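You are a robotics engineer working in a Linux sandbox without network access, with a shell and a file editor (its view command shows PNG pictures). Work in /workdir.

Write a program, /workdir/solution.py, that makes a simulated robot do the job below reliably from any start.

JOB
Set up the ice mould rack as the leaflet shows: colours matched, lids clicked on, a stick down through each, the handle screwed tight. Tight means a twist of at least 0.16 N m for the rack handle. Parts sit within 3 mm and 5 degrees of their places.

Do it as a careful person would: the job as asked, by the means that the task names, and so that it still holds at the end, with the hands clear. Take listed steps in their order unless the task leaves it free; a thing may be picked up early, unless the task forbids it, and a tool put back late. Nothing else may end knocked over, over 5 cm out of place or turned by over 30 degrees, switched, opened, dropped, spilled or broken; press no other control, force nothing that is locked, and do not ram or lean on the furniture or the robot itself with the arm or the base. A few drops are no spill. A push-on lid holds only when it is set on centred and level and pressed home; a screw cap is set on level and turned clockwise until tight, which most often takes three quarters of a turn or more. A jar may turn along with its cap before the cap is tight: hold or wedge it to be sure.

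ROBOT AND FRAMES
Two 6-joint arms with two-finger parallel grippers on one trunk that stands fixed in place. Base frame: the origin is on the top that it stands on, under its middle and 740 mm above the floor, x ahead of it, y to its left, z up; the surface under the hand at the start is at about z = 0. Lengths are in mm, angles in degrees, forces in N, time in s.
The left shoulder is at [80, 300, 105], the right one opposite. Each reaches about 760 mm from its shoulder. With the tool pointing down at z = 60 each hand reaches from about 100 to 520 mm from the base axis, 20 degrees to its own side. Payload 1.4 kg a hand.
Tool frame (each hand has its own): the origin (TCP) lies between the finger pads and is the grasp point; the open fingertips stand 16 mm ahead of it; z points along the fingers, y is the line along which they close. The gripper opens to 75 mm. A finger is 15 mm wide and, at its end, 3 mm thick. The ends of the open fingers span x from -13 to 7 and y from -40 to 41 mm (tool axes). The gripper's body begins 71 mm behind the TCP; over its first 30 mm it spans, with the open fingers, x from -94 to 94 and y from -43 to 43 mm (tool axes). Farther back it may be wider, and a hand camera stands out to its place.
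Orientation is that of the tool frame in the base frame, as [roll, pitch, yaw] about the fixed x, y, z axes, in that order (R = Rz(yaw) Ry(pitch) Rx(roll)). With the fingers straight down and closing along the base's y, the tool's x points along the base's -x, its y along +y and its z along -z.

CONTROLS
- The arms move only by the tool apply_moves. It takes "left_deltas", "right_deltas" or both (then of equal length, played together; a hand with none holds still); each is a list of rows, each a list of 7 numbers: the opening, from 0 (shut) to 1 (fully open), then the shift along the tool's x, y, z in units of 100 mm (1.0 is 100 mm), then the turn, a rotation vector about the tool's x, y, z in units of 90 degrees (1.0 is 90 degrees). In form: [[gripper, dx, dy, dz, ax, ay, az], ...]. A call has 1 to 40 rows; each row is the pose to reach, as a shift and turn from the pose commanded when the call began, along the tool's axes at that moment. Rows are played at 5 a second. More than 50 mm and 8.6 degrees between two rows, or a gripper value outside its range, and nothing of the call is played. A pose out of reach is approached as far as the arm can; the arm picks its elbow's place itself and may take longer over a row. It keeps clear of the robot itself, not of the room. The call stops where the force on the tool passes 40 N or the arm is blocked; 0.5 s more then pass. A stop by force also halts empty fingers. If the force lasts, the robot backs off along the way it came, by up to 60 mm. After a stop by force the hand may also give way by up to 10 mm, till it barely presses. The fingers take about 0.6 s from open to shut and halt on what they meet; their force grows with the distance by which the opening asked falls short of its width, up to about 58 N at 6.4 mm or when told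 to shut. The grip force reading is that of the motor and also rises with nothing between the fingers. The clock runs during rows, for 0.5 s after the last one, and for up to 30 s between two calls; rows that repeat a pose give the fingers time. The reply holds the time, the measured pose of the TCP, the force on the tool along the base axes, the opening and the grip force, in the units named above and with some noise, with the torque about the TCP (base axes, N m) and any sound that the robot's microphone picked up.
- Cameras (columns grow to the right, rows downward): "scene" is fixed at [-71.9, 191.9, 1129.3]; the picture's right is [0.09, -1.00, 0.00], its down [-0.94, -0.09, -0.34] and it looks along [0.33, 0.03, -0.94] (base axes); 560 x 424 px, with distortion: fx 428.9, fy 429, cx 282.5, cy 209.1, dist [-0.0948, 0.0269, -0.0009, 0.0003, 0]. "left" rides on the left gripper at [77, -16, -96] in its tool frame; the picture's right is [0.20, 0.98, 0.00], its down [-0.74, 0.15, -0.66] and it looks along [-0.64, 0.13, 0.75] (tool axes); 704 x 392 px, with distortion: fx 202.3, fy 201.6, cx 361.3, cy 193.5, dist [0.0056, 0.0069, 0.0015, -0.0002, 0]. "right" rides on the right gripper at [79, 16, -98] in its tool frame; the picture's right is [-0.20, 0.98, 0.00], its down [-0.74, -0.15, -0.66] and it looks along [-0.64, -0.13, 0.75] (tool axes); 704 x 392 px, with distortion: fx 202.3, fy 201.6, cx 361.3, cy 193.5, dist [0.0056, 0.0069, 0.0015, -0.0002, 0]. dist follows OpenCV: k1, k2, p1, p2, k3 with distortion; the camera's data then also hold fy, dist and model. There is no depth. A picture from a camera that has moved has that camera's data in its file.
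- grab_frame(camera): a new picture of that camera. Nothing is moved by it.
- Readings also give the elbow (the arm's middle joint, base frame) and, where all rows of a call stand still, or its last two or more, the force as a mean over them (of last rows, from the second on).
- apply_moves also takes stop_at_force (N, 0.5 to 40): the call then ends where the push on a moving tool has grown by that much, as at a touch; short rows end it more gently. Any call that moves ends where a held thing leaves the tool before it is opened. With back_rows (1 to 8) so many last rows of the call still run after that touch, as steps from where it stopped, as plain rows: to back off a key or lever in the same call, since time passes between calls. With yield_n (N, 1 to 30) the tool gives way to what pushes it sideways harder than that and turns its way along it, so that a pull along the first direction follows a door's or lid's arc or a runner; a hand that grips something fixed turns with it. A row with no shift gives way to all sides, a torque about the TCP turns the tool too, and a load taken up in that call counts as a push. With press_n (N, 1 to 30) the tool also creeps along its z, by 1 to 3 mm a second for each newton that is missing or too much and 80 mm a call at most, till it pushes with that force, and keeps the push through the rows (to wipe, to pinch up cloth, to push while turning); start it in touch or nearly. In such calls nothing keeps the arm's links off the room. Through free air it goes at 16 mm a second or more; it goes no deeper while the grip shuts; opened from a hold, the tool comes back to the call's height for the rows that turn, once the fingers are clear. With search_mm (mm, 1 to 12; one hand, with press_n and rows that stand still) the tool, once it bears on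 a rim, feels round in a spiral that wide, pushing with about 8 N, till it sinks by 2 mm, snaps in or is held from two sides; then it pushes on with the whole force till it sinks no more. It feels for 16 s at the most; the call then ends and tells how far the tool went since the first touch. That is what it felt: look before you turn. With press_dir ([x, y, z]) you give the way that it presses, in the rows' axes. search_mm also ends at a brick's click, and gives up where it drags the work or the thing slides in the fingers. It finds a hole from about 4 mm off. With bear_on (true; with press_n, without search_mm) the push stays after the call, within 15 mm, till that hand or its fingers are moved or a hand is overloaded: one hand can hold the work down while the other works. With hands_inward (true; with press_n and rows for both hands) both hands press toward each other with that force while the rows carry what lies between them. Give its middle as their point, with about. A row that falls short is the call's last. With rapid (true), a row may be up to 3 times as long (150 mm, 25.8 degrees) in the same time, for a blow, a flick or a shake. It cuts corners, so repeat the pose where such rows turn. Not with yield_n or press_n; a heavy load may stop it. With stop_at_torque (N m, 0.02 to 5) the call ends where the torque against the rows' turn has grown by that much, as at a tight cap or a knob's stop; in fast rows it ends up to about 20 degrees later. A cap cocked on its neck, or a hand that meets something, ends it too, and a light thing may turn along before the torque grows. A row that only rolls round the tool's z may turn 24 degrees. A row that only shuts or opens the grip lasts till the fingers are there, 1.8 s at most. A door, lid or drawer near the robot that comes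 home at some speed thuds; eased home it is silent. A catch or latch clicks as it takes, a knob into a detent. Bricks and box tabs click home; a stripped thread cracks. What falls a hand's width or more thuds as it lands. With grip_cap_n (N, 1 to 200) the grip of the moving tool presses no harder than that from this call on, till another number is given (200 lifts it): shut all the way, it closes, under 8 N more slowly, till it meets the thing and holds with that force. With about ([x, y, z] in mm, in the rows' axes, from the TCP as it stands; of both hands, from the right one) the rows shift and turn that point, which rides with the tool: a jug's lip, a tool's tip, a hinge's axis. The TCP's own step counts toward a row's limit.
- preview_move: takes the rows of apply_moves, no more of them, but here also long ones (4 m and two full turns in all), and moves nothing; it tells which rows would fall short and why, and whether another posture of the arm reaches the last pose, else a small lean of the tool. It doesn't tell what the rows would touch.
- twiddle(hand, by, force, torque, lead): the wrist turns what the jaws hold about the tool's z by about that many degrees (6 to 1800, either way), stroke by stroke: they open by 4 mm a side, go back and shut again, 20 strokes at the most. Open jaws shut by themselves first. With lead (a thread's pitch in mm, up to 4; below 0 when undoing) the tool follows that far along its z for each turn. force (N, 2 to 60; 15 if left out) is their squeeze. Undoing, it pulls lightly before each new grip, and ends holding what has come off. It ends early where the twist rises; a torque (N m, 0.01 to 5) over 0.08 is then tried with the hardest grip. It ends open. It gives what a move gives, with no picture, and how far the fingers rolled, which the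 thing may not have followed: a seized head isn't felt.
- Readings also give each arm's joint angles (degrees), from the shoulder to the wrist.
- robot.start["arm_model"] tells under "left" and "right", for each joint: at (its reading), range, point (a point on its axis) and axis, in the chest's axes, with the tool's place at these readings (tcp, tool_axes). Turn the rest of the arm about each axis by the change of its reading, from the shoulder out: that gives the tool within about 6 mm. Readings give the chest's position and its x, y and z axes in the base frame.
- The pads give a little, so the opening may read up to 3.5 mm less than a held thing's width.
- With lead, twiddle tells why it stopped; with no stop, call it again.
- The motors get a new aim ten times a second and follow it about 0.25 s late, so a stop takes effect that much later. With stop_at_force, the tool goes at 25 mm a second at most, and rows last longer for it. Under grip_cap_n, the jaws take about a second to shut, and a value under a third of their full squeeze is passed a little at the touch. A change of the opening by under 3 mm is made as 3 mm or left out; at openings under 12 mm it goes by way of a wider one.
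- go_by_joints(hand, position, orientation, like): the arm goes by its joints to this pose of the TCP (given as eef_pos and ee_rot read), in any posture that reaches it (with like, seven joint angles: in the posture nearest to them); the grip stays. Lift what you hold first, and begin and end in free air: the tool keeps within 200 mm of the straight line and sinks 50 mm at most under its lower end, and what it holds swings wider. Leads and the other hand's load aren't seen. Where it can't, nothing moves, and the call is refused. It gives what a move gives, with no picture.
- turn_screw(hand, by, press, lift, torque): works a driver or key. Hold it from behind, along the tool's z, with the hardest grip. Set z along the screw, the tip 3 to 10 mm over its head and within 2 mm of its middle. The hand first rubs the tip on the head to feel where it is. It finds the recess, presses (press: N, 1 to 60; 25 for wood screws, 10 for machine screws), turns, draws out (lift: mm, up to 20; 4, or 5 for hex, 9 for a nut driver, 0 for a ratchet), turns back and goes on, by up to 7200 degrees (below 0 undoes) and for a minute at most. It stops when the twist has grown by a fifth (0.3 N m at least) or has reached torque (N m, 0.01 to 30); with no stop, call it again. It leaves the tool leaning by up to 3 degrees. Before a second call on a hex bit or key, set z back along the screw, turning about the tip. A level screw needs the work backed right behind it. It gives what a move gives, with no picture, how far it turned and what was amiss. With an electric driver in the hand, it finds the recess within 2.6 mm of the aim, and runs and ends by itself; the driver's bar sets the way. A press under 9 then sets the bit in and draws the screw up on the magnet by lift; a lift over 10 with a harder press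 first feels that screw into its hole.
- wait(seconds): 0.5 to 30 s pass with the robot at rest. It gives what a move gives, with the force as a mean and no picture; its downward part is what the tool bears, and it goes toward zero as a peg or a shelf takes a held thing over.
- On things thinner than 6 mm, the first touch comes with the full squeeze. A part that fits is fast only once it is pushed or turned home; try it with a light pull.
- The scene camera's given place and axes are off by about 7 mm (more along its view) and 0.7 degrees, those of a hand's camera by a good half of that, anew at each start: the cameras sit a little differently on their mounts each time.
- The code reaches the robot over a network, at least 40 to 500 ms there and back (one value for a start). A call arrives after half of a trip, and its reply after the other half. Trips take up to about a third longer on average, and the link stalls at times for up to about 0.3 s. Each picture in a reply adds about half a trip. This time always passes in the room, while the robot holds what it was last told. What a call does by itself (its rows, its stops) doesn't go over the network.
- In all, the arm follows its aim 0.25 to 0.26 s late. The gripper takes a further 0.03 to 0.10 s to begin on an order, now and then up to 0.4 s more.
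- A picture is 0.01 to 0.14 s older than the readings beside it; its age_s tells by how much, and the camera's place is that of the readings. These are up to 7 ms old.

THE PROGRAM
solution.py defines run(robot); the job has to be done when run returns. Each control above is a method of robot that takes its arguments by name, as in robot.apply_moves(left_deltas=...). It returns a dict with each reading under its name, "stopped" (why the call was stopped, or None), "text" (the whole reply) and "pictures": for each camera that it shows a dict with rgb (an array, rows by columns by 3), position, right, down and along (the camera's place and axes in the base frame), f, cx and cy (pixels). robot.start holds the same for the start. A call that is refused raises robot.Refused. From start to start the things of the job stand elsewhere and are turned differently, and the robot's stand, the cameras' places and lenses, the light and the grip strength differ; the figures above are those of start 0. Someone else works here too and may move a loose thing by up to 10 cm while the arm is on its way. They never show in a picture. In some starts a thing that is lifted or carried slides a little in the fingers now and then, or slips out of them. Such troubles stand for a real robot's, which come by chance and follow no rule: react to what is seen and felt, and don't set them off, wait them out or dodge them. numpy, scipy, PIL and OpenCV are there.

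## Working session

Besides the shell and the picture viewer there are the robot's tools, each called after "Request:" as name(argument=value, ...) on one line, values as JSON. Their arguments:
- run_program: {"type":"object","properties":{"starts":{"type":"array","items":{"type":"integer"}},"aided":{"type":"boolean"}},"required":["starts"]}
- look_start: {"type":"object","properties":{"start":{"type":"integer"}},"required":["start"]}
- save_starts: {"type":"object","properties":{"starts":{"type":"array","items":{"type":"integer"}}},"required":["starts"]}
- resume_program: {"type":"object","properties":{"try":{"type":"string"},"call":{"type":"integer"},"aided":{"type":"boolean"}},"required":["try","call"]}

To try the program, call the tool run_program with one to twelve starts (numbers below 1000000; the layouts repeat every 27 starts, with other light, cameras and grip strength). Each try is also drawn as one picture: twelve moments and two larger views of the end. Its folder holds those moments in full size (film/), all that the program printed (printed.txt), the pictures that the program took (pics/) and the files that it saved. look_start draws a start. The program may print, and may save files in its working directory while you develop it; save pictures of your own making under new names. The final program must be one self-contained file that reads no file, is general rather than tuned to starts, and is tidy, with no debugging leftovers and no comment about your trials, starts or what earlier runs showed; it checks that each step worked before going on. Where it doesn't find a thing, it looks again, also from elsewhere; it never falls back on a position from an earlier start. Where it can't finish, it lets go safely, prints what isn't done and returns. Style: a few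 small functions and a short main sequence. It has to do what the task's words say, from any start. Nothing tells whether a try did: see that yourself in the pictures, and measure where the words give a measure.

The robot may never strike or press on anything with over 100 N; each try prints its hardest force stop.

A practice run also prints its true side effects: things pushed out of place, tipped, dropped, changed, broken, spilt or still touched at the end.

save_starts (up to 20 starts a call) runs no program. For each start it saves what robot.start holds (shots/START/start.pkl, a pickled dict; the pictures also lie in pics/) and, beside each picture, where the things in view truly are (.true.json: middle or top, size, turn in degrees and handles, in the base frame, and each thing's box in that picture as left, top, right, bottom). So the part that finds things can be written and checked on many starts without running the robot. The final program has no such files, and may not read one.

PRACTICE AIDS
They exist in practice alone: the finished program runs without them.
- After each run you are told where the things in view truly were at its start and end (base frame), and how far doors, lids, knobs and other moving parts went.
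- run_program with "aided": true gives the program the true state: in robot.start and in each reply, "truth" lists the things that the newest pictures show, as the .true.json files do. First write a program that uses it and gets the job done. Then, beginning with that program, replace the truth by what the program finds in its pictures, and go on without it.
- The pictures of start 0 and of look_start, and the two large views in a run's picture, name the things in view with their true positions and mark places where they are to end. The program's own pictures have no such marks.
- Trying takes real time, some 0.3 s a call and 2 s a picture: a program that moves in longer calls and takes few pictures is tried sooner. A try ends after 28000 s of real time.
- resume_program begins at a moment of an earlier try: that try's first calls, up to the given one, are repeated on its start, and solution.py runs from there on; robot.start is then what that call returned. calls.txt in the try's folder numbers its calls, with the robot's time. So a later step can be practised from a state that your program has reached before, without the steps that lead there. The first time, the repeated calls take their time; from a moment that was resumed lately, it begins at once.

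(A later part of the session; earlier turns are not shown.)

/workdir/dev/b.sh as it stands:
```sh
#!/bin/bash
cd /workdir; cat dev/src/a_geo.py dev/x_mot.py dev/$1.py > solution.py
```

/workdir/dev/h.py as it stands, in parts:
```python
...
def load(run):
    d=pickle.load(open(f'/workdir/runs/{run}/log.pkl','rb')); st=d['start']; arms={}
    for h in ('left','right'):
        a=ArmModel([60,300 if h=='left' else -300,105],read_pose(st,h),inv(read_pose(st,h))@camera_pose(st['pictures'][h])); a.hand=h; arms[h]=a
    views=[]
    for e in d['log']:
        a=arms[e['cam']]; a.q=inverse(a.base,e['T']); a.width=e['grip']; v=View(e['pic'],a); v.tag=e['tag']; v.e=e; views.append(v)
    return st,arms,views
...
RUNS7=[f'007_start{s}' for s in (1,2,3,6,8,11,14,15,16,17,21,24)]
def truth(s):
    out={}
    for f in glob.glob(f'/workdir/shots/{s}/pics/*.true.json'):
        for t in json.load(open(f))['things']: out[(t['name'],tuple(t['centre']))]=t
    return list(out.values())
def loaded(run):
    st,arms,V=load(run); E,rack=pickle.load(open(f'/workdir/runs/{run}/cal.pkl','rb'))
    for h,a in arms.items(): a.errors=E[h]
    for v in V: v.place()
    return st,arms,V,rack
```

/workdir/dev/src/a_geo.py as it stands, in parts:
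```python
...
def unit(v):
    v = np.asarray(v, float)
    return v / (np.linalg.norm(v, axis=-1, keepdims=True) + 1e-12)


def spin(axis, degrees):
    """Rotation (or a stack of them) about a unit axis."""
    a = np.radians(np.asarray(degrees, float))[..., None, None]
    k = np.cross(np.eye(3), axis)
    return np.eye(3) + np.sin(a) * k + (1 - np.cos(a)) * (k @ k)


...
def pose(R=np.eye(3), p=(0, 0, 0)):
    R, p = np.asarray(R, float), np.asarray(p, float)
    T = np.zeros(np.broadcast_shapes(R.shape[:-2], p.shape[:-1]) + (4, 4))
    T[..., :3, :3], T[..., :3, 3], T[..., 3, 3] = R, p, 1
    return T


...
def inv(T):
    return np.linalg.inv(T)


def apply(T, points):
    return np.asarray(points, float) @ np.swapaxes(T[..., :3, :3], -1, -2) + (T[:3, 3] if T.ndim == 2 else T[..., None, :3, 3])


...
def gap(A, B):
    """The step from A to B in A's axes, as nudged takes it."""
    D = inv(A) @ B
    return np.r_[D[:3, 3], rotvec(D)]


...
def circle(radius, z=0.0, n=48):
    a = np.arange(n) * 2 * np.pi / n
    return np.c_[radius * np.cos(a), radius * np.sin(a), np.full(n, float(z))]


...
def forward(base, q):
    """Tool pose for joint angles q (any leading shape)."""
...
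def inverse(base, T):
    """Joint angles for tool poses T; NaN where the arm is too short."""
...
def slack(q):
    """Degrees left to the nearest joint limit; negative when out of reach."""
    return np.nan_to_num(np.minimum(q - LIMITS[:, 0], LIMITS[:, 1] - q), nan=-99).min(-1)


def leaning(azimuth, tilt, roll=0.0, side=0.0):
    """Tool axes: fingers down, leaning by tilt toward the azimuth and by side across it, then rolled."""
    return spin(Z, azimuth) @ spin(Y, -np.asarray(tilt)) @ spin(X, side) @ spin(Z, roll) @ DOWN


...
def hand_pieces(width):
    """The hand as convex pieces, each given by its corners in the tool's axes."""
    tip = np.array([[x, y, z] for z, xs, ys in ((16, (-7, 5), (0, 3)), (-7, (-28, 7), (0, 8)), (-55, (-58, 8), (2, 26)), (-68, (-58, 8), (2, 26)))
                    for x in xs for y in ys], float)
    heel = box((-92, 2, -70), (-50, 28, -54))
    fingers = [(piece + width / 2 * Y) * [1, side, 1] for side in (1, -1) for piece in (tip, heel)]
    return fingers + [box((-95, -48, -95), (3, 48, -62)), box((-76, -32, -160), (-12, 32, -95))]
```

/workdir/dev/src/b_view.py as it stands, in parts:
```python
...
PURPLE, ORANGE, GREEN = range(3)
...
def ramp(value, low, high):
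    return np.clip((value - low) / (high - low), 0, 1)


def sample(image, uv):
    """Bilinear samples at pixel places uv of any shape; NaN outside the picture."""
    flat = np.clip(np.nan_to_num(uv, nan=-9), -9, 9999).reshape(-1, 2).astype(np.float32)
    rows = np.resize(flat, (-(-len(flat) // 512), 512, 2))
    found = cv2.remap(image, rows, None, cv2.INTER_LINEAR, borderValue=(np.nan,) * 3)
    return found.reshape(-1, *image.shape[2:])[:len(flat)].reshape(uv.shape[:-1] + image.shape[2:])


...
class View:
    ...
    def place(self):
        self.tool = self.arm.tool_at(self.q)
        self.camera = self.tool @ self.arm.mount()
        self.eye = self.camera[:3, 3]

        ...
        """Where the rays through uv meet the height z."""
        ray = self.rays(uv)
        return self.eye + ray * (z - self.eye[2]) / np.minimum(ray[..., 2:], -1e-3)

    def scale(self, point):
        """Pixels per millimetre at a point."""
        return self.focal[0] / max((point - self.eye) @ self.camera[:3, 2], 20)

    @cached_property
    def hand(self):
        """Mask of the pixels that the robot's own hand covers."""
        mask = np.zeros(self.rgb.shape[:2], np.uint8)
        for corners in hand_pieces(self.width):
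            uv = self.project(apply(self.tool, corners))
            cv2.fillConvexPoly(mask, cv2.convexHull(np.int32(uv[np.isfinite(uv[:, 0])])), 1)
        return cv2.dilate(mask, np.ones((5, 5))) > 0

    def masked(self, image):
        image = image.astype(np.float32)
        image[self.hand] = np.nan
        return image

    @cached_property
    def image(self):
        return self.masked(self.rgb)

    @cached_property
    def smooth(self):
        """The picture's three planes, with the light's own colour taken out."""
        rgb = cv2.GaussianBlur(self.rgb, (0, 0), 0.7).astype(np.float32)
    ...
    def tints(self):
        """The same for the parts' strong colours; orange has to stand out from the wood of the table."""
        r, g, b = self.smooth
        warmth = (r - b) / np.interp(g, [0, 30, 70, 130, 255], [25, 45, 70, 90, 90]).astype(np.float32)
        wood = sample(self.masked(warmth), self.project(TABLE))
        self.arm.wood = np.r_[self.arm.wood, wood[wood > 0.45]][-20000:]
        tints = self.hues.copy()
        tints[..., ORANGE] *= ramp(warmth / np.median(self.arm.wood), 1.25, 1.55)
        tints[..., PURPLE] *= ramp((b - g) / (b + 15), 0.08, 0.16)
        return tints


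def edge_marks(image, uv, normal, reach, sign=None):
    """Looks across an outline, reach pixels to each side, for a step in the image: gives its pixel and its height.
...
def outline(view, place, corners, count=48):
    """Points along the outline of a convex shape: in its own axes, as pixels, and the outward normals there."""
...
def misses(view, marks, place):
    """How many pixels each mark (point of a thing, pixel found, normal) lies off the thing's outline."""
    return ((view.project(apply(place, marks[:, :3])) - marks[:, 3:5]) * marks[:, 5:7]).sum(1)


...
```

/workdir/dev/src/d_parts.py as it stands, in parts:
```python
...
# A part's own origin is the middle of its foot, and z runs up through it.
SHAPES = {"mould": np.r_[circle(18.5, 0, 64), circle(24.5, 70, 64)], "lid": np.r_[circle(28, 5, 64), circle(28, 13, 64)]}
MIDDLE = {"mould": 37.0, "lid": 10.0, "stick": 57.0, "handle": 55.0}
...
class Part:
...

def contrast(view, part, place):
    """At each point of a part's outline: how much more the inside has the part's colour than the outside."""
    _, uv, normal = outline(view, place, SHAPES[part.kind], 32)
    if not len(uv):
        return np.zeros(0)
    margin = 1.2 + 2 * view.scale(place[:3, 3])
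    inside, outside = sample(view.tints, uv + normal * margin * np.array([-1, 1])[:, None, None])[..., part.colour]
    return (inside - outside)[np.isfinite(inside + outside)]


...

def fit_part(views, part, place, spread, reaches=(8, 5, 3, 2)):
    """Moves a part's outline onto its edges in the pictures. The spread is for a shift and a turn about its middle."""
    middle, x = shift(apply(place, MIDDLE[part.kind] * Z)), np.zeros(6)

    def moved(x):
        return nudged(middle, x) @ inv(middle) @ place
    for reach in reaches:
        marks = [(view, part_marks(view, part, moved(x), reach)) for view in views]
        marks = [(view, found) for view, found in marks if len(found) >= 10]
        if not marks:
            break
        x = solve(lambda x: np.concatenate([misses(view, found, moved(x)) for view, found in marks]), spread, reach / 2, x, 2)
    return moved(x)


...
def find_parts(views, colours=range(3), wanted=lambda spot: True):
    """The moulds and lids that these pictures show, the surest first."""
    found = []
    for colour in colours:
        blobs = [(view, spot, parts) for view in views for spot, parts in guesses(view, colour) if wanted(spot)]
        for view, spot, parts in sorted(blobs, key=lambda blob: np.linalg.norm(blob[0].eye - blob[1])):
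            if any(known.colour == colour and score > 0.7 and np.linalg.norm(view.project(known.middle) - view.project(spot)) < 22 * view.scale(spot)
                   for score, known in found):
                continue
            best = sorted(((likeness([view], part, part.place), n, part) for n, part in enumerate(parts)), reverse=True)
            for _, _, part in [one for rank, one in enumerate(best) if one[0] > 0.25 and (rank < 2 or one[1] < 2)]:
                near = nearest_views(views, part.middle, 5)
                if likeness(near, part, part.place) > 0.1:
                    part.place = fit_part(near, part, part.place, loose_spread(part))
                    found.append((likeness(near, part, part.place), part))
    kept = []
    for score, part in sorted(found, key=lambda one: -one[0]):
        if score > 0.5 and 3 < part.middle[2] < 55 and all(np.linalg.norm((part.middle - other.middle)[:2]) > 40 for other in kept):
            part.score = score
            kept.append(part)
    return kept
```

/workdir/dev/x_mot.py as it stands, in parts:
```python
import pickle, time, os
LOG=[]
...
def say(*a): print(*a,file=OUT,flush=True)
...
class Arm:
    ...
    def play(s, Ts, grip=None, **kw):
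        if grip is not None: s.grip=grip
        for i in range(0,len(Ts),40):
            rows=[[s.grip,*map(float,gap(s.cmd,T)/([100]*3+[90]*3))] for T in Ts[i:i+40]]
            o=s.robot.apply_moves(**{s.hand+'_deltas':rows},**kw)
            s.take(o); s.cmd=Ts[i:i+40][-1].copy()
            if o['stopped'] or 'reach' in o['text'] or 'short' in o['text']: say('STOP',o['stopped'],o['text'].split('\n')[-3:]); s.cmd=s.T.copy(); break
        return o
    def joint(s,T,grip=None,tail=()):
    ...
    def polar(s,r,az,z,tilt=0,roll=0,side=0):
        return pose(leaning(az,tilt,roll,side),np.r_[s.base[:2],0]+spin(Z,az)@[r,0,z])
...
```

View /workdir/dev/a.png

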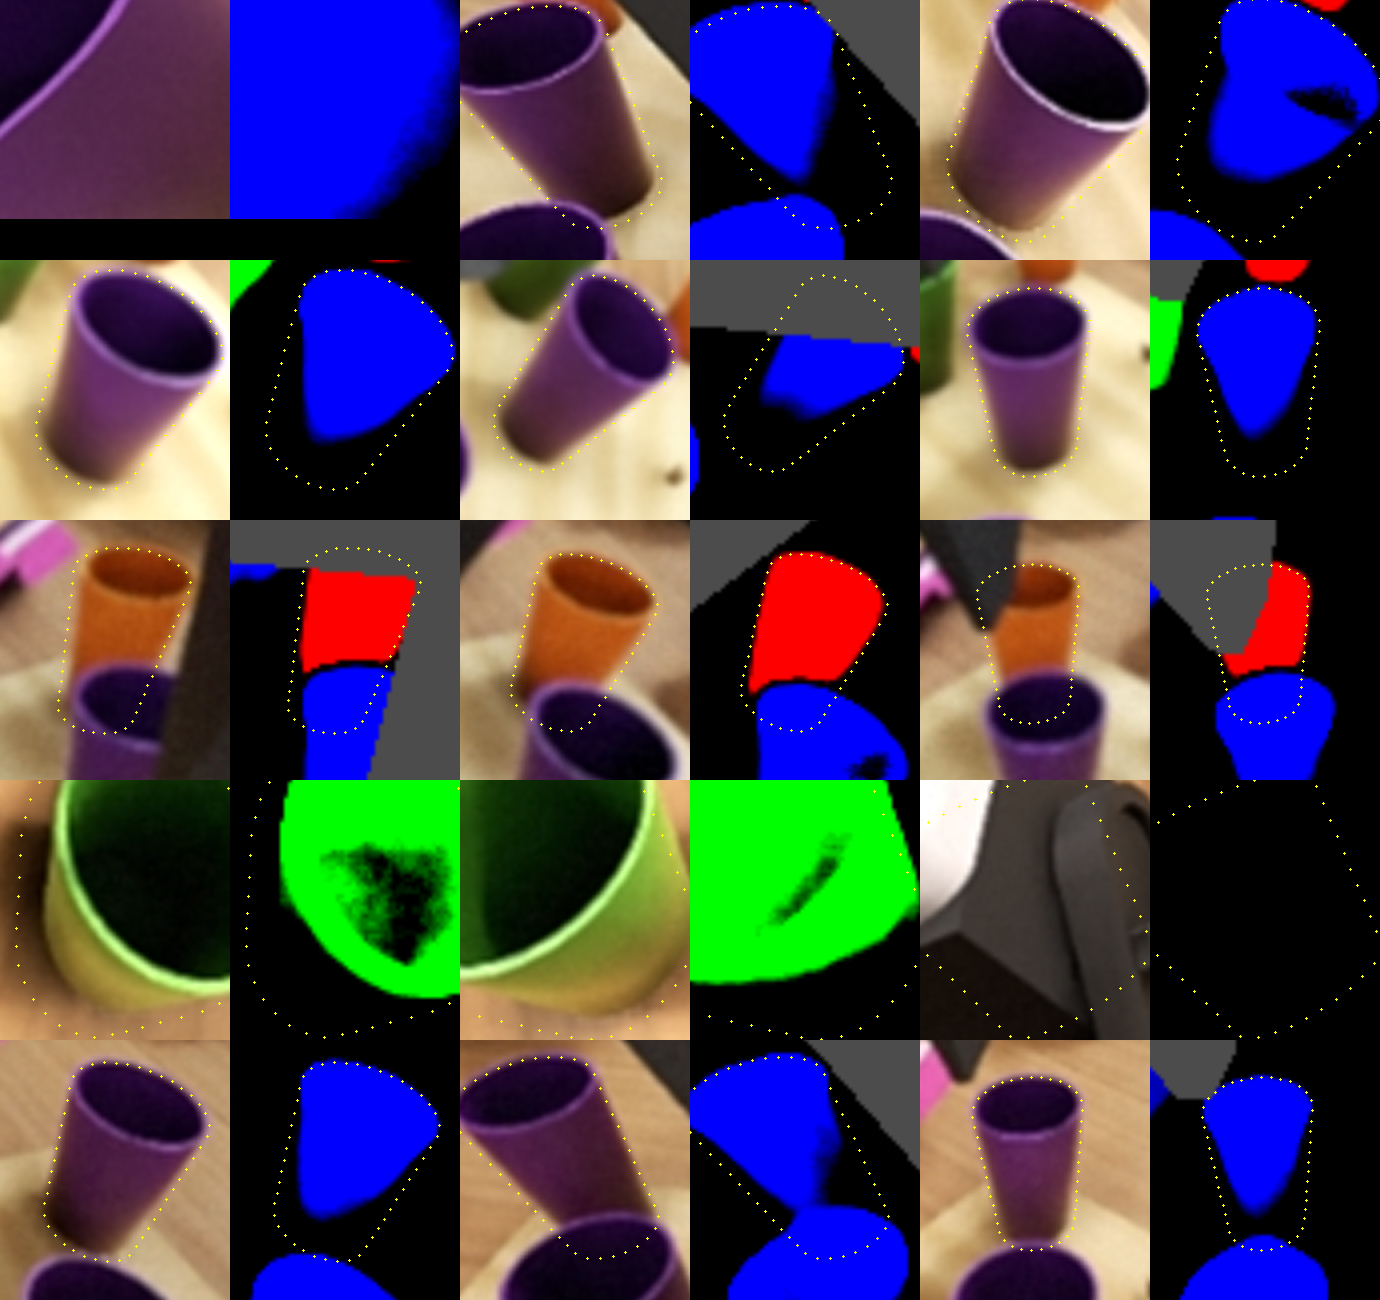

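```bash
cd /workdir; python3 - <<'E'
s=open('dev/src/b_view.py').read()
s=s.replace('''        tints[..., PURPLE] *= ramp((b - g) / (b + 15), 0.08, 0.16)
''','''        tints[..., PURPLE] = ramp((b - g + 0.2 * (r - g)) / (g + 15), 0.06, 0.2) * ramp((r - g) / (g + 15), 0.03, 0.15)
''').replace("        return tints\n","        return self.masked(tints)\n")
s=s.replace("borderValue=(np.nan,) * 3","borderValue=(np.nan,) * 4")
open('dev/src/b_view.py','w').write(s)
s=open('dev/src/d_parts.py').read()
i=s.index('def contrast'); j=s.index('def fit_part')
s=s[:i]+'''def colouring(view, part, place):
    """How much more a part's inside has its colour than its surroundings do; None if too little of it is in view."""
    _, uv, normal = outline(view, place, SHAPES[part.kind], 24)
    if not len(uv):
        return None
    inside = sample(view.tints, uv + (uv.mean(0) - uv) * np.array([0.2, 0.55])[:, None, None])[..., part.colour]
    outside = sample(view.tints, uv + normal * (1.5 + 2 * view.scale(place[:3, 3])))[:, part.colour]
    return np.nanmean(inside) - np.nanmean(outside) if min(np.isfinite(inside).mean(), np.isfinite(outside).mean()) > 0.4 else None


def part_marks(view, part, place, reach):
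    """Marks on a part's outline and on a mould's rim, and how many points of these are in view."""
    points, uv, normal = outline(view, place, SHAPES[part.kind], 64)
    if not len(uv):
        return np.zeros((0, 7)), 0
    uv, step = edge_marks(view.edges(part.colour, reach > 2), uv, normal, reach)
    marks = np.c_[points, uv, normal]
    eye = apply(inv(place), view.eye) - MOULD_HEIGHT * Z
    if part.kind == "mould" and unit(eye)[2] > 0.25:
        points, uv, normal = outline(view, place, circle(MOUTH, MOULD_HEIGHT, 64), 40)
        near = points[:, :2] @ unit(eye[:2]) > 0.3 * MOUTH
        uv, rise = edge_marks(view.bright, uv[near], normal[near], reach, -1)
        marks, step = np.r_[marks, np.c_[points[near], uv, normal[near]]], np.r_[step, 1.7 * rise]
    return marks[step > 9], np.isfinite(step).sum()


def likeness(views, part, place):
    """How well the pictures that show this place agree that the part is there, from 0 to 1."""
    scores = []
    for view in views:
        colour = colouring(view, part, place)
        if colour is not None:
            marks, count = part_marks(view, part, place, 3)
            on_edge = ramp(abs(misses(view, marks, place)) - view.scale(place[:3, 3]), 1.8, 0.4).sum() / max(count, 20)
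            scores.append(ramp(colour, 0, 0.7) * on_edge)
    return np.mean(sorted(scores)[len(scores) // 3:]) if scores else 0.0


'''+s[j:]
s=s.replace("part_marks(view, part, moved(x), reach)) for","part_marks(view, part, moved(x), reach)[0]) for")
s=s.replace("best = sorted(((likeness([view], part, part.place), n, part)","best = sorted(((colouring(view, part, part.place) or 0, n, part)")
s=s.replace("if one[0] > 0.25 and","if one[0] > 0.4 and").replace("if likeness(near, part, part.place) > 0.1:","if np.median([colouring(other, part, part.place) or 0 for other in near + [view]]) > 0.2:")
s=s.replace('''SHAPES = {"mould": np.r_[circle(18.5, 0, 64), circle(24.5, 70, 64)],''','''MOULD_HEIGHT, MOUTH = 70.0, 22.7
SHAPES = {"mould": np.r_[circle(17.5, 0, 64), circle(24.5, MOULD_HEIGHT, 64)],''')
open('dev/src/d_parts.py','w').write(s)
s=open('dev/src/b_view.py').read()
s=s.replace('''    @cached_property
    def smooth(self):''','''    @cached_property
    def bright(self):
        return self.image.mean(-1)

    def edges(self, colour, tinted):
        """The image in which to look for the edge of something coloured."""
        return self.image if not tinted else self.tinted[colour]

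    @cached_property
    def tinted(self):
        return [np.dstack([self.image, 120 * self.tints[..., colour]]) for colour in range(3)]

    @cached_property
    def smooth(self):''')
open('dev/src/b_view.py','w').write(s)
E
cat > dev/t9.py <<'E'
from h import *
ERR={'mould':[],'lid':[]}
for run in (['007_start'+a for a in sys.argv[1:]] or RUNS7):
    if run[9:]=='15': continue
    st,arms,V,rack=loaded(run); T=[t for t in truth(run[9:]) if 'lid' in t['name'] or t['name'].endswith('ice mould')]
    t0=time.process_time(); [v.tints for v in V]; t1=time.process_time()
    P=find_parts(V,wanted=lambda s:(abs(apply(inv(rack),s)[:2])>[95,130]).any() and s[0]<600)
    o=[];cnt={}
    for p in P:
        k=str(p); cnt[k]=cnt.get(k,0)+1
        c=apply(p.place,(35 if p.kind=='mould' else 12.5)*Z); t=min(T,key=lambda t:np.linalg.norm(c-t['centre'])); e=c-t['centre']
        if np.linalg.norm(e)<25 and p.kind in t['name'].split()[-1]:
            t['ok']=1; ERR[p.kind].append(np.r_[e,p.tilt-t['tilt']])
            o.append(f"{p.score:.2f}"+(f"({p} {c.round()} err {e.round()} tilt {p.tilt:.0f}/{t['tilt']})" if abs(e).max()>7 or abs(p.tilt-t['tilt'])>9 else ''))
        elif cnt[k]>2: o.append(f"[{p.score:.2f} {p} {c.round()}]")
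        else: o.append(f"?{p.score:.2f}")
    print(run,round(time.process_time()-t1,1),' '.join(o),'MISSING',[(t['name'],t['centre']) for t in T if 'ok' not in t],[k for k in cnt if cnt[k]<2])
for k,e in ERR.items(): print(k,np.median(e,0),np.std(e,0))
E
cd dev; python3 t9.py
```

```text
007_start1 9.9 ?0.98 0.97 ?0.94 0.91 0.90 0.87 0.86 0.86 ?0.85 0.83 0.83 [0.72 purple lid [335. 704.   9.]] 0.62(orange lid [500. -99.  10.] err [-3.  1. -3.] tilt 11/0) [0.61 purple lid [541. 151.  25.]] [0.54 orange lid [528. 102.  29.]] [0.53 green lid [531.  58.  27.]] MISSING [] []
007_start2 8.7 ?0.99 0.95 0.95 ?0.94 0.91 0.87 0.87 0.86 0.85 0.85 0.74 ?0.63 [0.59 purple lid [313. 703.  16.]] [0.53 purple lid [551. 151.  24.]] [0.52 orange lid [553. 104.  23.]] MISSING [] []
007_start3 9.0 ?0.98 0.97 0.97 0.96 0.95 ?0.93 0.91(orange mould [263. 577.  28.] err [-4. -5.  7.] tilt 87/85) 0.80 0.80 0.77 ?0.61 [0.52 purple mould [335. 678.  35.]] ?0.52 [0.51 green lid [ 452. -175.   13.]] MISSING [('purple ice mould', [61.0, 449.0, 35.0])] []
007_start6 7.9 0.99 0.97 0.96(purple lid [ 322. -317.   13.] err [-1. -2. -8.] tilt 3/0) ?0.93 0.93 0.90 0.84 0.80 0.77 0.77 0.77 ?0.63 MISSING [] []
007_start8 7.3 ?0.99 0.96 0.95 0.90 0.90 0.89 0.89 0.88 0.85 0.83 ?0.75 [0.69 purple lid [325. 699.  15.]] [0.60 purple lid [539. 138.  29.]] [0.51 orange lid [540.  93.  29.]] MISSING [] ['green lid']
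007_start11 11.3 0.97 ?0.93 0.93 0.92 ?0.86 0.85 0.85 ?0.84 0.83 0.78 0.78 0.69 [0.63 purple lid [256. 662.  18.]] [0.56 purple lid [ 572. -174.   31.]] [0.51 purple mould [314. 643.  36.]] MISSING [] []
007_start14 8.5 ?0.99 ?0.99 0.98 0.94 ?0.93 0.93 0.84 0.82 0.73 0.72(purple lid [ 464. -243.   14.] err [-11.  -2.   1.] tilt 2/0) [0.64 purple lid [542.  42.  25.]] [0.56 purple mould [353. 542.  19.]] MISSING [('orange ice mould', [90.0, 481.0, 35.0]), ('green ice mould', [381.0, 172.0, 21.0])] ['orange mould', 'green mould']
007_start16 8.4 0.99 0.98 ?0.98 ?0.97 ?0.95 0.86 0.84 0.83 0.82 0.81 0.65 [0.56 green lid [512.  82.  33.]] [0.52 purple lid [524. 172.  18.]] [0.51 purple mould [413. 724.  15.]] MISSING [('green ice mould', [64.0, 465.0, 35.0])] ['green mould']
007_start17 9.2 0.95 0.95 0.93 0.92 ?0.90 0.89 ?0.81 0.76 0.71 ?0.65 0.60 [0.60 green lid [548.  75.  30.]] [0.57 purple mould [359. 705.  14.]] [0.56 purple lid [556. 168.  27.]] MISSING [('green ice mould', [49.0, 436.0, 35.0])] ['green mould']
007_start21 8.7 ?0.93 0.93 0.89 0.89 0.88 0.87 0.85 0.82 ?0.78 0.78 ?0.70 [0.67 green lid [529.  73.  35.]] [0.57 purple lid [535. 161.  25.]] [0.56 purple mould [529. 537.  12.]] MISSING [('orange mould lid', [443.0, 19.0, 18.0])] ['orange lid']
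007_start24 8.2 0.97 0.96 0.94 ?0.94 ?0.92 0.92 0.92 0.84 0.84 0.81 0.74(orange lid [430. 157.  18.] err [-3. -1.  5.] tilt 12/0) [0.71 purple lid [325. 698.  13.]] [0.63 purple lid [547. 183.   9.]] ?0.52 [0.52 green mould [538. 573.  12.]] MISSING [] []
mould [-0.07  0.92  0.49  0.46] [2.27 2.24 2.68 1.39]
lid [-1.96 -0.89 -2.18  1.96] [2.82 1.43 2.5  3.24]
```

```bash
cd /workdir
cat > dev/e4.py <<'E'
def run(robot):
    L=Arm(robot,'left'); L.rise()
    L.joint(L.polar(230,60,160,0))
    rng=np.random.default_rng(int(abs(L.T[0,3])*1000)); N=40000
    az=60+rng.uniform(-10,10,N); r=rng.uniform(50,230,N)
    T=pose(leaning(az,rng.uniform(-40,70,N),rng.uniform(-115,115,N),rng.uniform(-30,30,N)),np.c_[60+r*np.cos(np.radians(az)),300+r*np.sin(np.radians(az)),rng.uniform(20,220,N)])
    q=inverse(L.base,T); ok=(slack(q)>2)&(abs(q[:,0]-60)<70)
    out=[]
    for Ti in T[ok][:250]:
        q0=inverse(L.base,L.cmd); q1=inverse(L.base,Ti)
        rows=[[1.0,*map(float,gap(L.cmd,t)/([100]*3+[90]*3))] for t in forward(L.base,q0+(q1-q0)*np.arange(1,11)[:,None]/10)]
        try: o=robot.preview_move(left_deltas=rows)
        except robot.Refused as e: o={'text':'REF '+str(e)}
        out.append((Ti,o['text']))
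    say(o.keys())
    pickle.dump(out,open('prev.pkl','wb'))
E
dev/b.sh e4
```

```text
(no output)
```

Request:
run_program(starts=[0,1,2])

```text
start 0: the program ran to its end; ended at 58 s after 252 calls; force stops 0; side effects: none; picture: runs/008_start0/film.png
truly, at the start (base frame, mm): ice mould rack middle [298.0, 258.0, 31.0], turned -89.0 degrees; purple ice mould middle [323.0, 515.0, 43.0], turned -90.0 degrees; lolly stick middle [395.0, 75.0, 65.0], turned -90.0 degrees; purple ice mould middle [403.0, 586.0, 43.0], turned -55.0 degrees; lolly stick middle [395.0, 39.0, 65.0], turned -90.0 degrees; orange ice mould middle [57.0, 478.0, 35.0], turned 56.0 degrees; lolly stick middle [395.0, 3.0, 65.0], turned -90.0 degrees; orange ice mould middle [317.0, 441.0, 43.0], turned 131.0 degrees; lolly stick middle [395.0, -33.0, 65.0], turned -90.0 degrees; green ice mould middle [165.0, 375.0, 21.0], turned -76.0 degrees; lolly stick middle [395.0, -69.0, 65.0], turned -90.0 degrees; green ice mould middle [558.0, 547.0, 35.0], turned 142.0 degrees; lolly stick middle [395.0, -105.0, 65.0], turned -90.0 degrees; purple mould lid middle [224.0, -41.0, 21.0], turned 102.0 degrees; purple mould lid middle [323.0, -15.0, 21.0], turned -90.0 degrees; orange mould lid middle [200.0, 84.0, 18.0], turned -6.0 degrees
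truly, at the end (base frame, mm): ice mould rack middle [298.0, 258.0, 31.0], turned -89.0 degrees; purple ice mould middle [323.0, 515.0, 43.0], turned -90.0 degrees; lolly stick middle [395.0, 75.0, 65.0], turned -90.0 degrees; purple ice mould middle [403.0, 586.0, 43.0], turned -55.0 degrees; lolly stick middle [395.0, 39.0, 65.0], turned -90.0 degrees; orange ice mould middle [57.0, 478.0, 35.0], turned 56.0 degrees; lolly stick middle [395.0, 3.0, 65.0], turned -90.0 degrees; orange ice mould middle [317.0, 441.0, 43.0], turned 131.0 degrees; lolly stick middle [395.0, -33.0, 65.0], turned -90.0 degrees; lolly stick middle [395.0, -69.0, 65.0], turned -90.0 degrees; green ice mould middle [558.0, 547.0, 35.0], turned 142.0 degrees; lolly stick middle [395.0, -105.0, 65.0], turned -90.0 degrees; purple mould lid middle [224.0, -41.0, 21.0], turned 102.0 degrees; purple mould lid middle [323.0, -15.0, 21.0], turned -90.0 degrees; orange mould lid middle [200.0, 84.0, 18.0], turned -6.0 degrees; orange mould lid middle [323.0, 61.0, 21.0], turned -90.0 degrees

start 1: the program ran to its end; ended at 91 s after 252 calls; force stops 0; side effects: none; picture: runs/008_start1/film.png
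truly, at the start (base frame, mm): ice mould rack middle [296.0, 238.0, 31.0], turned -90.0 degrees; purple ice mould middle [320.0, 502.0, 43.0], turned -96.0 degrees; lolly stick middle [395.0, 75.0, 65.0], turned -90.0 degrees; purple ice mould middle [238.0, 445.0, 43.0], turned -48.0 degrees; lolly stick middle [395.0, 39.0, 65.0], turned -90.0 degrees; orange ice mould middle [410.0, 571.0, 43.0], turned 146.0 degrees; lolly stick middle [395.0, 3.0, 65.0], turned -90.0 degrees; orange ice mould middle [133.0, 516.0, 35.0], turned -91.0 degrees; lolly stick middle [395.0, -33.0, 65.0], turned -90.0 degrees; green ice mould middle [149.0, 129.0, 35.0], turned -65.0 degrees; lolly stick middle [395.0, -69.0, 65.0], turned -90.0 degrees; green ice mould middle [467.0, 482.0, 21.0], turned 77.0 degrees; lolly stick middle [395.0, -105.0, 65.0], turned -90.0 degrees; purple mould lid middle [323.0, -15.0, 21.0], turned -90.0 degrees; orange mould lid middle [503.0, -100.0, 13.0], turned 127.0 degrees; orange mould lid middle [287.0, 66.0, 21.0], turned 130.0 degrees
truly, at the end (base frame, mm): ice mould rack middle [296.0, 238.0, 31.0], turned -90.0 degrees; purple ice mould middle [320.0, 502.0, 43.0], turned -96.0 degrees; lolly stick middle [395.0, 75.0, 65.0], turned -90.0 degrees; purple ice mould middle [238.0, 445.0, 43.0], turned -48.0 degrees; lolly stick middle [395.0, 39.0, 65.0], turned -90.0 degrees; orange ice mould middle [410.0, 571.0, 43.0], turned 146.0 degrees; orange ice mould middle [133.0, 516.0, 35.0], turned -91.0 degrees; green ice mould middle [149.0, 129.0, 35.0], turned -65.0 degrees; lolly stick middle [395.0, -69.0, 65.0], turned -90.0 degrees; green ice mould middle [467.0, 482.0, 21.0], turned 77.0 degrees; lolly stick middle [395.0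, -105.0, 65.0], turned -90.0 degrees; purple mould lid middle [323.0, -15.0, 21.0], turned -90.0 degrees; orange mould lid middle [503.0, -100.0, 13.0], turned 127.0 degrees; orange mould lid middle [287.0, 66.0, 21.0], turned 130.0 degrees; green mould lid middle [133.0, -175.0, 13.0], turned 125.0 degrees; rack handle middle [328.0, 399.0, 19.0], turned -11.0 degrees

start 2: the program ran to its end; ended at 25 s after 252 calls; force stops 0; side effects: none; picture: runs/008_start2/film.png
truly, at the start (base frame, mm): ice mould rack middle [281.0, 260.0, 31.0], turned -90.0 degrees; purple ice mould middle [323.0, 515.0, 43.0], turned -90.0 degrees; lolly stick middle [395.0, 75.0, 65.0], turned -90.0 degrees; purple ice mould middle [239.0, 434.0, 43.0], turned -26.0 degrees; lolly stick middle [395.0, 39.0, 65.0], turned -90.0 degrees; orange ice mould middle [416.0, 609.0, 43.0], turned 105.0 degrees; lolly stick middle [395.0, 3.0, 65.0], turned -90.0 degrees; orange ice mould middle [47.0, 550.0, 35.0], turned 73.0 degrees; lolly stick middle [395.0, -33.0, 65.0], turned -90.0 degrees; green ice mould middle [314.0, 589.0, 43.0], turned -75.0 degrees; lolly stick middle [395.0, -69.0, 65.0], turned -90.0 degrees; green ice mould middle [208.0, 715.0, 35.0], turned 1.0 degrees; lolly stick middle [395.0, -105.0, 65.0], turned -90.0 degrees; purple mould lid middle [215.0, -155.0, 17.0], turned -54.0 degrees; purple mould lid middle [323.0, -15.0, 21.0], turned -90.0 degrees; orange mould lid middle [441.0, 108.0, 17.0], turned -99.0 degrees
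truly, at the end (base frame, mm): ice mould rack middle [281.0, 260.0, 31.0], turned -90.0 degrees; purple ice mould middle [323.0, 515.0, 43.0], turned -90.0 degrees; lolly stick middle [395.0, 75.0, 65.0], turned -90.0 degrees; purple ice mould middle [239.0, 434.0, 43.0], turned -26.0 degrees; lolly stick middle [395.0, 39.0, 65.0], turned -90.0 degrees; orange ice mould middle [416.0, 609.0, 43.0], turned 105.0 degrees; lolly stick middle [395.0, 3.0, 65.0], turned -90.0 degrees; orange ice mould middle [47.0, 550.0, 35.0], turned 73.0 degrees; lolly stick middle [395.0, -33.0, 65.0], turned -90.0 degrees; green ice mould middle [314.0, 589.0, 43.0], turned -75.0 degrees; lolly stick middle [395.0, -69.0, 65.0], turned -90.0 degrees; green ice mould middle [208.0, 715.0, 35.0], turned 1.0 degrees; lolly stick middle [395.0, -105.0, 65.0], turned -90.0 degrees; purple mould lid middle [215.0, -155.0, 17.0], turned -54.0 degrees; purple mould lid middle [323.0, -15.0, 21.0], turned -90.0 degrees; orange mould lid middle [441.0, 108.0, 17.0], turned -99.0 degrees
```

```bash
cd /workdir/dev; cat ../runs/008_start0/out.txt; cat > t11.py <<'E'
from h import *
import re,collections
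D=sum([pickle.load(open(f'/workdir/runs/008_start{s}/prev.pkl','rb')) for s in (0,1,2)],[])
c=collections.Counter(re.sub(r'[-\d.]+','#',t)[:330] for T,t in D)
for k,n in c.most_common(8): print(n,k)
E
python3 t11.py
```

```text
dict_keys(['stopped', 'text', 'every row is in reach', 'pictures'])
539 every row is in reach
41 left hand would fall short: row # (row #: the arm would meet the robot's body; short by # mm and # degrees; no clear posture reaches the last pose from here; it does with the tool turned by [#, #, #] degrees about the base axes)
39 left hand would fall short: row #, #, # (row #: the arm would meet the robot's body; short by # mm and # degrees; no clear posture reaches the last pose from here)
27 left hand would fall short: row #, # (row #: the arm would meet the robot's body; short by # mm and # degrees; no clear posture reaches the last pose from here; it does with the tool turned by [#, #, #] degrees about the base axes)
27 left hand would fall short: row #, # (row #: the arm would meet the robot's body; short by # mm and # degrees; no clear posture reaches the last pose from here)
25 left hand would fall short: row #, #, #, # (row #: the arm would meet the robot's body; short by # mm and # degrees; no clear posture reaches the last pose from here)
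17 left hand would fall short: row #, #, # (row #: the arm would meet the robot's body; short by # mm and # degrees; no clear posture reaches the last pose from here; it does with the tool turned by [#, #, #] degrees about the base axes)
15 left hand would fall short: row #, #, #, # (row #: the arm would meet the robot's body; short by # mm and # degrees; no clear posture reaches the last pose from here; it does with the tool turned by [#, #, #] degrees about the base axes)
```

```bash
cd /workdir; cat > dev/t11.py <<'E'
from h import *
D=sum([pickle.load(open(f'/workdir/runs/008_start{s}/prev.pkl','rb')) for s in (0,1,2)],[])
T=np.array([d[0] for d in D]); ok=np.array(['in reach' in d[1] for d in D]); base=np.array([60,300,105.]); q=inverse(base,T)
def seg(P,a,b):
    a=a[:,None];b=b[:,None]; t=np.clip(((P-a)*(b-a)).sum(-1)/((b-a)**2).sum(-1),0,1); return np.linalg.norm(P-a-t[...,None]*(b-a),axis=-1).min(1)
yaw=spin(Z,q[:,0]); sh=base+yaw@(20*X); el=sh+(yaw@spin(Y,q[:,1]))@(264*Z)
rng=np.random.default_rng(0)
def dense(c): return np.r_[c,rng.dirichlet(np.ones(len(c))*.15,200)@c]
H=apply(T,np.vstack([dense(c) for c in hand_pieces(75)])); C=apply(T,[[79,-16,-98]]); W=apply(T,[[-44,0,-166]])
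b0=np.tile([60,300,0.],(len(T),1)); b1=b0+[0,0,70]
F=dict(hb=seg(H,b0,b1),hs=seg(H,sh,sh+Z),hu=seg(H,sh,el),cb=seg(C,b0,b1),cs=seg(C,sh,sh+Z),cu=seg(C,sh,el),wu=seg(W,sh,el))
for k,v in F.items(): print(k,'ok min',np.sort(v[ok])[:8].round(), 'bad pct',np.percentile(v[~ok],[10,50,90]).round())
m=np.min([F[k]-np.sort(F[k][ok])[1] for k in F],0); print(np.sort(m[~ok])[::-1][:30].round()); 
for i in np.argsort(-m*(~ok))[:8]: print(q[i].round(),{k:int(v[i]) for k,v in F.items()},D[i][1][28:60])
E
cd dev; python3 t11.py
```

```text
hb ok min [66. 66. 67. 69. 70. 74. 75. 75.] bad pct [ 32.  68. 119.]
hs ok min [33. 40. 41. 45. 46. 47. 47. 48.] bad pct [15. 46. 92.]
hu ok min [33. 40. 42. 45. 46. 47. 48. 48.] bad pct [14. 46. 92.]
cb ok min [ 78.  88.  93.  93.  96.  96.  97. 101.] bad pct [ 50. 100. 158.]
cs ok min [55. 60. 64. 69. 74. 75. 75. 75.] bad pct [ 44.  80. 134.]
cu ok min [46. 49. 50. 50. 52. 52. 54. 56.] bad pct [ 28.  68. 134.]
wu ok min [73. 80. 85. 89. 91. 94. 94. 96.] bad pct [ 96. 140. 174.]
[17. 15. 14. 14. 14. 13. 12. 12. 11. 10.  9.  9.  9.  9.  8.  8.  7.  6.  6.  5.  4.  3.  3.  3.  2.  1.  1.  1.  0. -0.]
[ 97. -22. 150.  57. -28. -62.] {'hb': 83, 'hs': 70, 'hu': 70, 'cb': 196, 'cs': 169, 'cu': 167, 'wu': 141} row 10 (row 10: the arm would me
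[ 59.  12. 125.  80.   8. -53.] {'hb': 81, 'hs': 76, 'hu': 76, 'cb': 184, 'cs': 159, 'cu': 149, 'wu': 203} row 10 (row 10: the arm would me
[ 41. -16. 137.  73.   1.  72.] {'hb': 80, 'hs': 60, 'hu': 60, 'cb': 177, 'cs': 150, 'cu': 148, 'wu': 172} row 10 (row 10: the arm would me
[105. -24. 141.  65. -21. -29.] {'hb': 81, 'hs': 54, 'hu': 54, 'cb': 155, 'cs': 124, 'cu': 112, 'wu': 167} row 10 (row 10: the arm would me
[ 17. -62. 157.  28.  52. -13.] {'hb': 147, 'hs': 107, 'hu': 107, 'cb': 102, 'cs': 83, 'cu': 83, 'wu': 143} row 10 (row 10: the arm would me
[ 92. -19. 145.  57. -16. -42.] {'hb': 78, 'hs': 60, 'hu': 60, 'cb': 156, 'cs': 131, 'cu': 130, 'wu': 160} row 10 (row 10: the arm would me
[ 47.   4. 130.  78.  -3.  74.] {'hb': 78, 'hs': 73, 'hu': 73, 'cb': 187, 'cs': 162, 'cu': 156, 'wu': 190} row 10 (row 10: the arm would me
[ 73. -34. 142.  63.  -3. -38.] {'hb': 81, 'hs': 52, 'hu': 52, 'cb': 139, 'cs': 111, 'cu': 110, 'wu': 164} row 10 (row 10: the arm would me
```

```bash
cd /workdir; cat > dev/e5.py <<'E'
def run(robot):
    out=[]; rng=np.random.default_rng(1)
    for h in ('left','right'):
      L=Arm(robot,h); L.rise()
      for r,z,t,roll in ((200,150,0,0),(300,150,0,-80),(420,180,30,40)):
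        L.joint(L.polar(r,30 if h=='left' else -10,z+20,t+10,roll)); q0=inverse(L.base,L.cmd); qc=q0.copy(); seq=[]
        for k in range(22):
            qn=q0+rng.uniform(-1,1,6)*(2.0 if k%2 else 1.0); n=1+k%3
            L.play(list(forward(L.base,qc+(qn-qc)*np.arange(1,n+1)[:,None]/n))); qc=qn
            seq.append(np.r_[qc,L.q,n,L.o[h+'_wrist_force']])
        out.append(np.array(seq))
    pickle.dump(out,open('fr.pkl','wb'))
E
dev/b.sh e5; sed -i 's/^import pickle, time, os/import pickle, time, os/' dev/x_mot.py
```

```text
(no output)
```

Request:
run_program(starts=[3,4,5])

```text
start 3: the program ran to its end; ended at 184 s after 140 calls; force stops 0; side effects: none; picture: runs/009_start3/film.png
truly, at the start (base frame, mm): ice mould rack middle [290.0, 150.0, 31.0], turned -90.0 degrees; purple ice mould middle [323.0, 415.0, 43.0], turned -90.0 degrees; lolly stick middle [395.0, -25.0, 65.0], turned -90.0 degrees; purple ice mould middle [61.0, 449.0, 35.0], turned -71.0 degrees; lolly stick middle [395.0, -61.0, 65.0], turned -90.0 degrees; orange ice mould middle [367.0, 518.0, 43.0], turned -70.0 degrees; lolly stick middle [395.0, -97.0, 65.0], turned -90.0 degrees; orange ice mould middle [267.0, 582.0, 21.0], turned 179.0 degrees; lolly stick middle [395.0, -133.0, 65.0], turned -90.0 degrees; green ice mould middle [488.0, 407.0, 21.0], turned 91.0 degrees; lolly stick middle [395.0, -169.0, 65.0], turned -90.0 degrees; green ice mould middle [251.0, 384.0, 43.0], turned -73.0 degrees; lolly stick middle [395.0, -205.0, 65.0], turned -90.0 degrees; purple mould lid middle [238.0, -331.0, 13.0], turned -54.0 degrees; purple mould lid middle [323.0, -115.0, 21.0], turned -90.0 degrees; orange mould lid middle [128.0, 82.0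, 13.0], turned -12.0 degrees
truly, at the end (base frame, mm): ice mould rack middle [290.0, 150.0, 31.0], turned -90.0 degrees; purple ice mould middle [323.0, 415.0, 43.0], turned -90.0 degrees; purple ice mould middle [61.0, 449.0, 35.0], turned -71.0 degrees; orange ice mould middle [367.0, 518.0, 43.0], turned -70.0 degrees; orange ice mould middle [267.0, 582.0, 21.0], turned 179.0 degrees; green ice mould middle [488.0, 407.0, 21.0], turned 91.0 degrees; green ice mould middle [251.0, 384.0, 43.0], turned -73.0 degrees; lolly stick middle [395.0, -205.0, 65.0], turned -90.0 degrees; purple mould lid middle [238.0, -331.0, 13.0], turned -54.0 degrees; purple mould lid middle [323.0, -115.0, 21.0], turned -90.0 degrees; orange mould lid middle [128.0, 82.0, 13.0], turned -12.0 degrees; orange mould lid middle [135.0, -73.0, 13.0], turned -90.0 degrees; green mould lid middle [242.0, -89.0, 21.0], turned -73.0 degrees; green mould lid middle [445.0, -174.0, 18.0], turned -178.0 degrees; rack handle middle [404.0, 227.0, 15.0], turned -175.0 degrees; teal t-shirt middle [424.0, -353.0, 32.0], its own corners (two of the hem, then the upper outer ends) [[420.0, -274.0, 1.0], [428.0, -346.0, 1.0], [326.0, -402.0, 1.0], [501.0, -298.0, 1.0]], the middle of its top edge [402.0, -437.0, 5.0], 20% lying open

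start 4: the program ran to its end; ended at 199 s after 140 calls; force stops 0; side effects: none; picture: runs/009_start4/film.png
truly, at the start (base frame, mm): ice mould rack middle [290.0, 200.0, 31.0], turned -90.0 degrees; purple ice mould middle [323.0, 465.0, 43.0], turned -90.0 degrees; purple ice mould middle [508.0, 471.0, 35.0], turned 167.0 degrees; lolly stick middle [395.0, -11.0, 65.0], turned -90.0 degrees; orange ice mould middle [349.0, 567.0, 43.0], turned 73.0 degrees; lolly stick middle [395.0, -47.0, 65.0], turned -90.0 degrees; orange ice mould middle [243.0, 541.0, 43.0], turned -90.0 degrees; lolly stick middle [395.0, -83.0, 65.0], turned -90.0 degrees; green ice mould middle [163.0, 395.0, 21.0], turned 129.0 degrees; lolly stick middle [395.0, -119.0, 65.0], turned -90.0 degrees; green ice mould middle [97.0, 494.0, 35.0], turned -159.0 degrees; lolly stick middle [395.0, -155.0, 65.0], turned -90.0 degrees; purple mould lid middle [107.0, -132.0, 13.0], turned -137.0 degrees; purple mould lid middle [323.0, -65.0, 21.0], turned -90.0 degrees; orange mould lid middle [450.0, 110.0, 13.0], turned -83.0 degrees; orange mould lid middle [138.0, 131.0, 13.0], turned 48.0 degrees
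truly, at the end (base frame, mm): ice mould rack middle [290.0, 200.0, 31.0], turned -90.0 degrees; purple ice mould middle [323.0, 465.0, 43.0], turned -90.0 degrees; purple ice mould middle [508.0, 471.0, 35.0], turned 167.0 degrees; orange ice mould middle [349.0, 567.0, 43.0], turned 73.0 degrees; lolly stick middle [395.0, -47.0, 65.0], turned -90.0 degrees; orange ice mould middle [243.0, 541.0, 43.0], turned -90.0 degrees; lolly stick middle [395.0, -83.0, 65.0], turned -90.0 degrees; green ice mould middle [163.0, 395.0, 21.0], turned 129.0 degrees; lolly stick middle [395.0, -119.0, 65.0], turned -90.0 degrees; green ice mould middle [97.0, 494.0, 35.0], turned -159.0 degrees; lolly stick middle [395.0, -155.0, 65.0], turned -90.0 degrees; purple mould lid middle [107.0, -132.0, 13.0], turned -137.0 degrees; purple mould lid middle [323.0, -65.0, 21.0], turned -90.0 degrees; orange mould lid middle [450.0, 110.0, 13.0], turned -83.0 degrees; orange mould lid middle [138.0, 131.0, 13.0], turned 48.0 degrees; green mould lid middle [246.0, -8.0, 21.0], turned 171.0 degrees

start 5: the program ran to its end; ended at 161 s after 140 calls; force stops 0; side effects: none; picture: runs/009_start5/film.png
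truly, at the start (base frame, mm): ice mould rack middle [290.0, 250.0, 31.0], turned -90.0 degrees; purple ice mould middle [323.0, 515.0, 43.0], turned -90.0 degrees; lolly stick middle [395.0, 75.0, 65.0], turned -90.0 degrees; purple ice mould middle [276.0, 423.0, 43.0], turned -74.0 degrees; lolly stick middle [395.0, 39.0, 65.0], turned -90.0 degrees; orange ice mould middle [391.0, 588.0, 43.0], turned -19.0 degrees; lolly stick middle [395.0, 3.0, 65.0], turned -90.0 degrees; orange ice mould middle [82.0, 487.0, 35.0], turned 8.0 degrees; lolly stick middle [395.0, -33.0, 65.0], turned -90.0 degrees; green ice mould middle [442.0, 360.0, 35.0], turned 107.0 degrees; lolly stick middle [395.0, -69.0, 65.0], turned -90.0 degrees; green ice mould middle [115.0, 604.0, 35.0], turned 4.0 degrees; lolly stick middle [395.0, -105.0, 65.0], turned -90.0 degrees; purple mould lid middle [78.0, 158.0, 13.0], turned -108.0 degrees; purple mould lid middle [323.0, -15.0, 21.0], turned -90.0 degrees; orange mould lid middle [420.0, 146.0, 13.0], turned -176.0 degrees
truly, at the end (base frame, mm): ice mould rack middle [290.0, 250.0, 31.0], turned -90.0 degrees; purple ice mould middle [323.0, 515.0, 43.0], turned -90.0 degrees; lolly stick middle [395.0, 75.0, 65.0], turned -90.0 degrees; purple ice mould middle [276.0, 423.0, 43.0], turned -74.0 degrees; lolly stick middle [395.0, 39.0, 65.0], turned -90.0 degrees; orange ice mould middle [391.0, 588.0, 43.0], turned -19.0 degrees; lolly stick middle [395.0, 3.0, 65.0], turned -90.0 degrees; orange ice mould middle [82.0, 487.0, 35.0], turned 8.0 degrees; lolly stick middle [395.0, -33.0, 65.0], turned -90.0 degrees; green ice mould middle [442.0, 360.0, 35.0], turned 107.0 degrees; lolly stick middle [395.0, -69.0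, 65.0], turned -90.0 degrees; green ice mould middle [115.0, 604.0, 35.0], turned 4.0 degrees; lolly stick middle [395.0, -105.0, 65.0], turned -90.0 degrees; purple mould lid middle [78.0, 158.0, 13.0], turned -108.0 degrees; purple mould lid middle [323.0, -15.0, 21.0], turned -90.0 degrees; orange mould lid middle [420.0, 146.0, 13.0], turned -176.0 degrees
```

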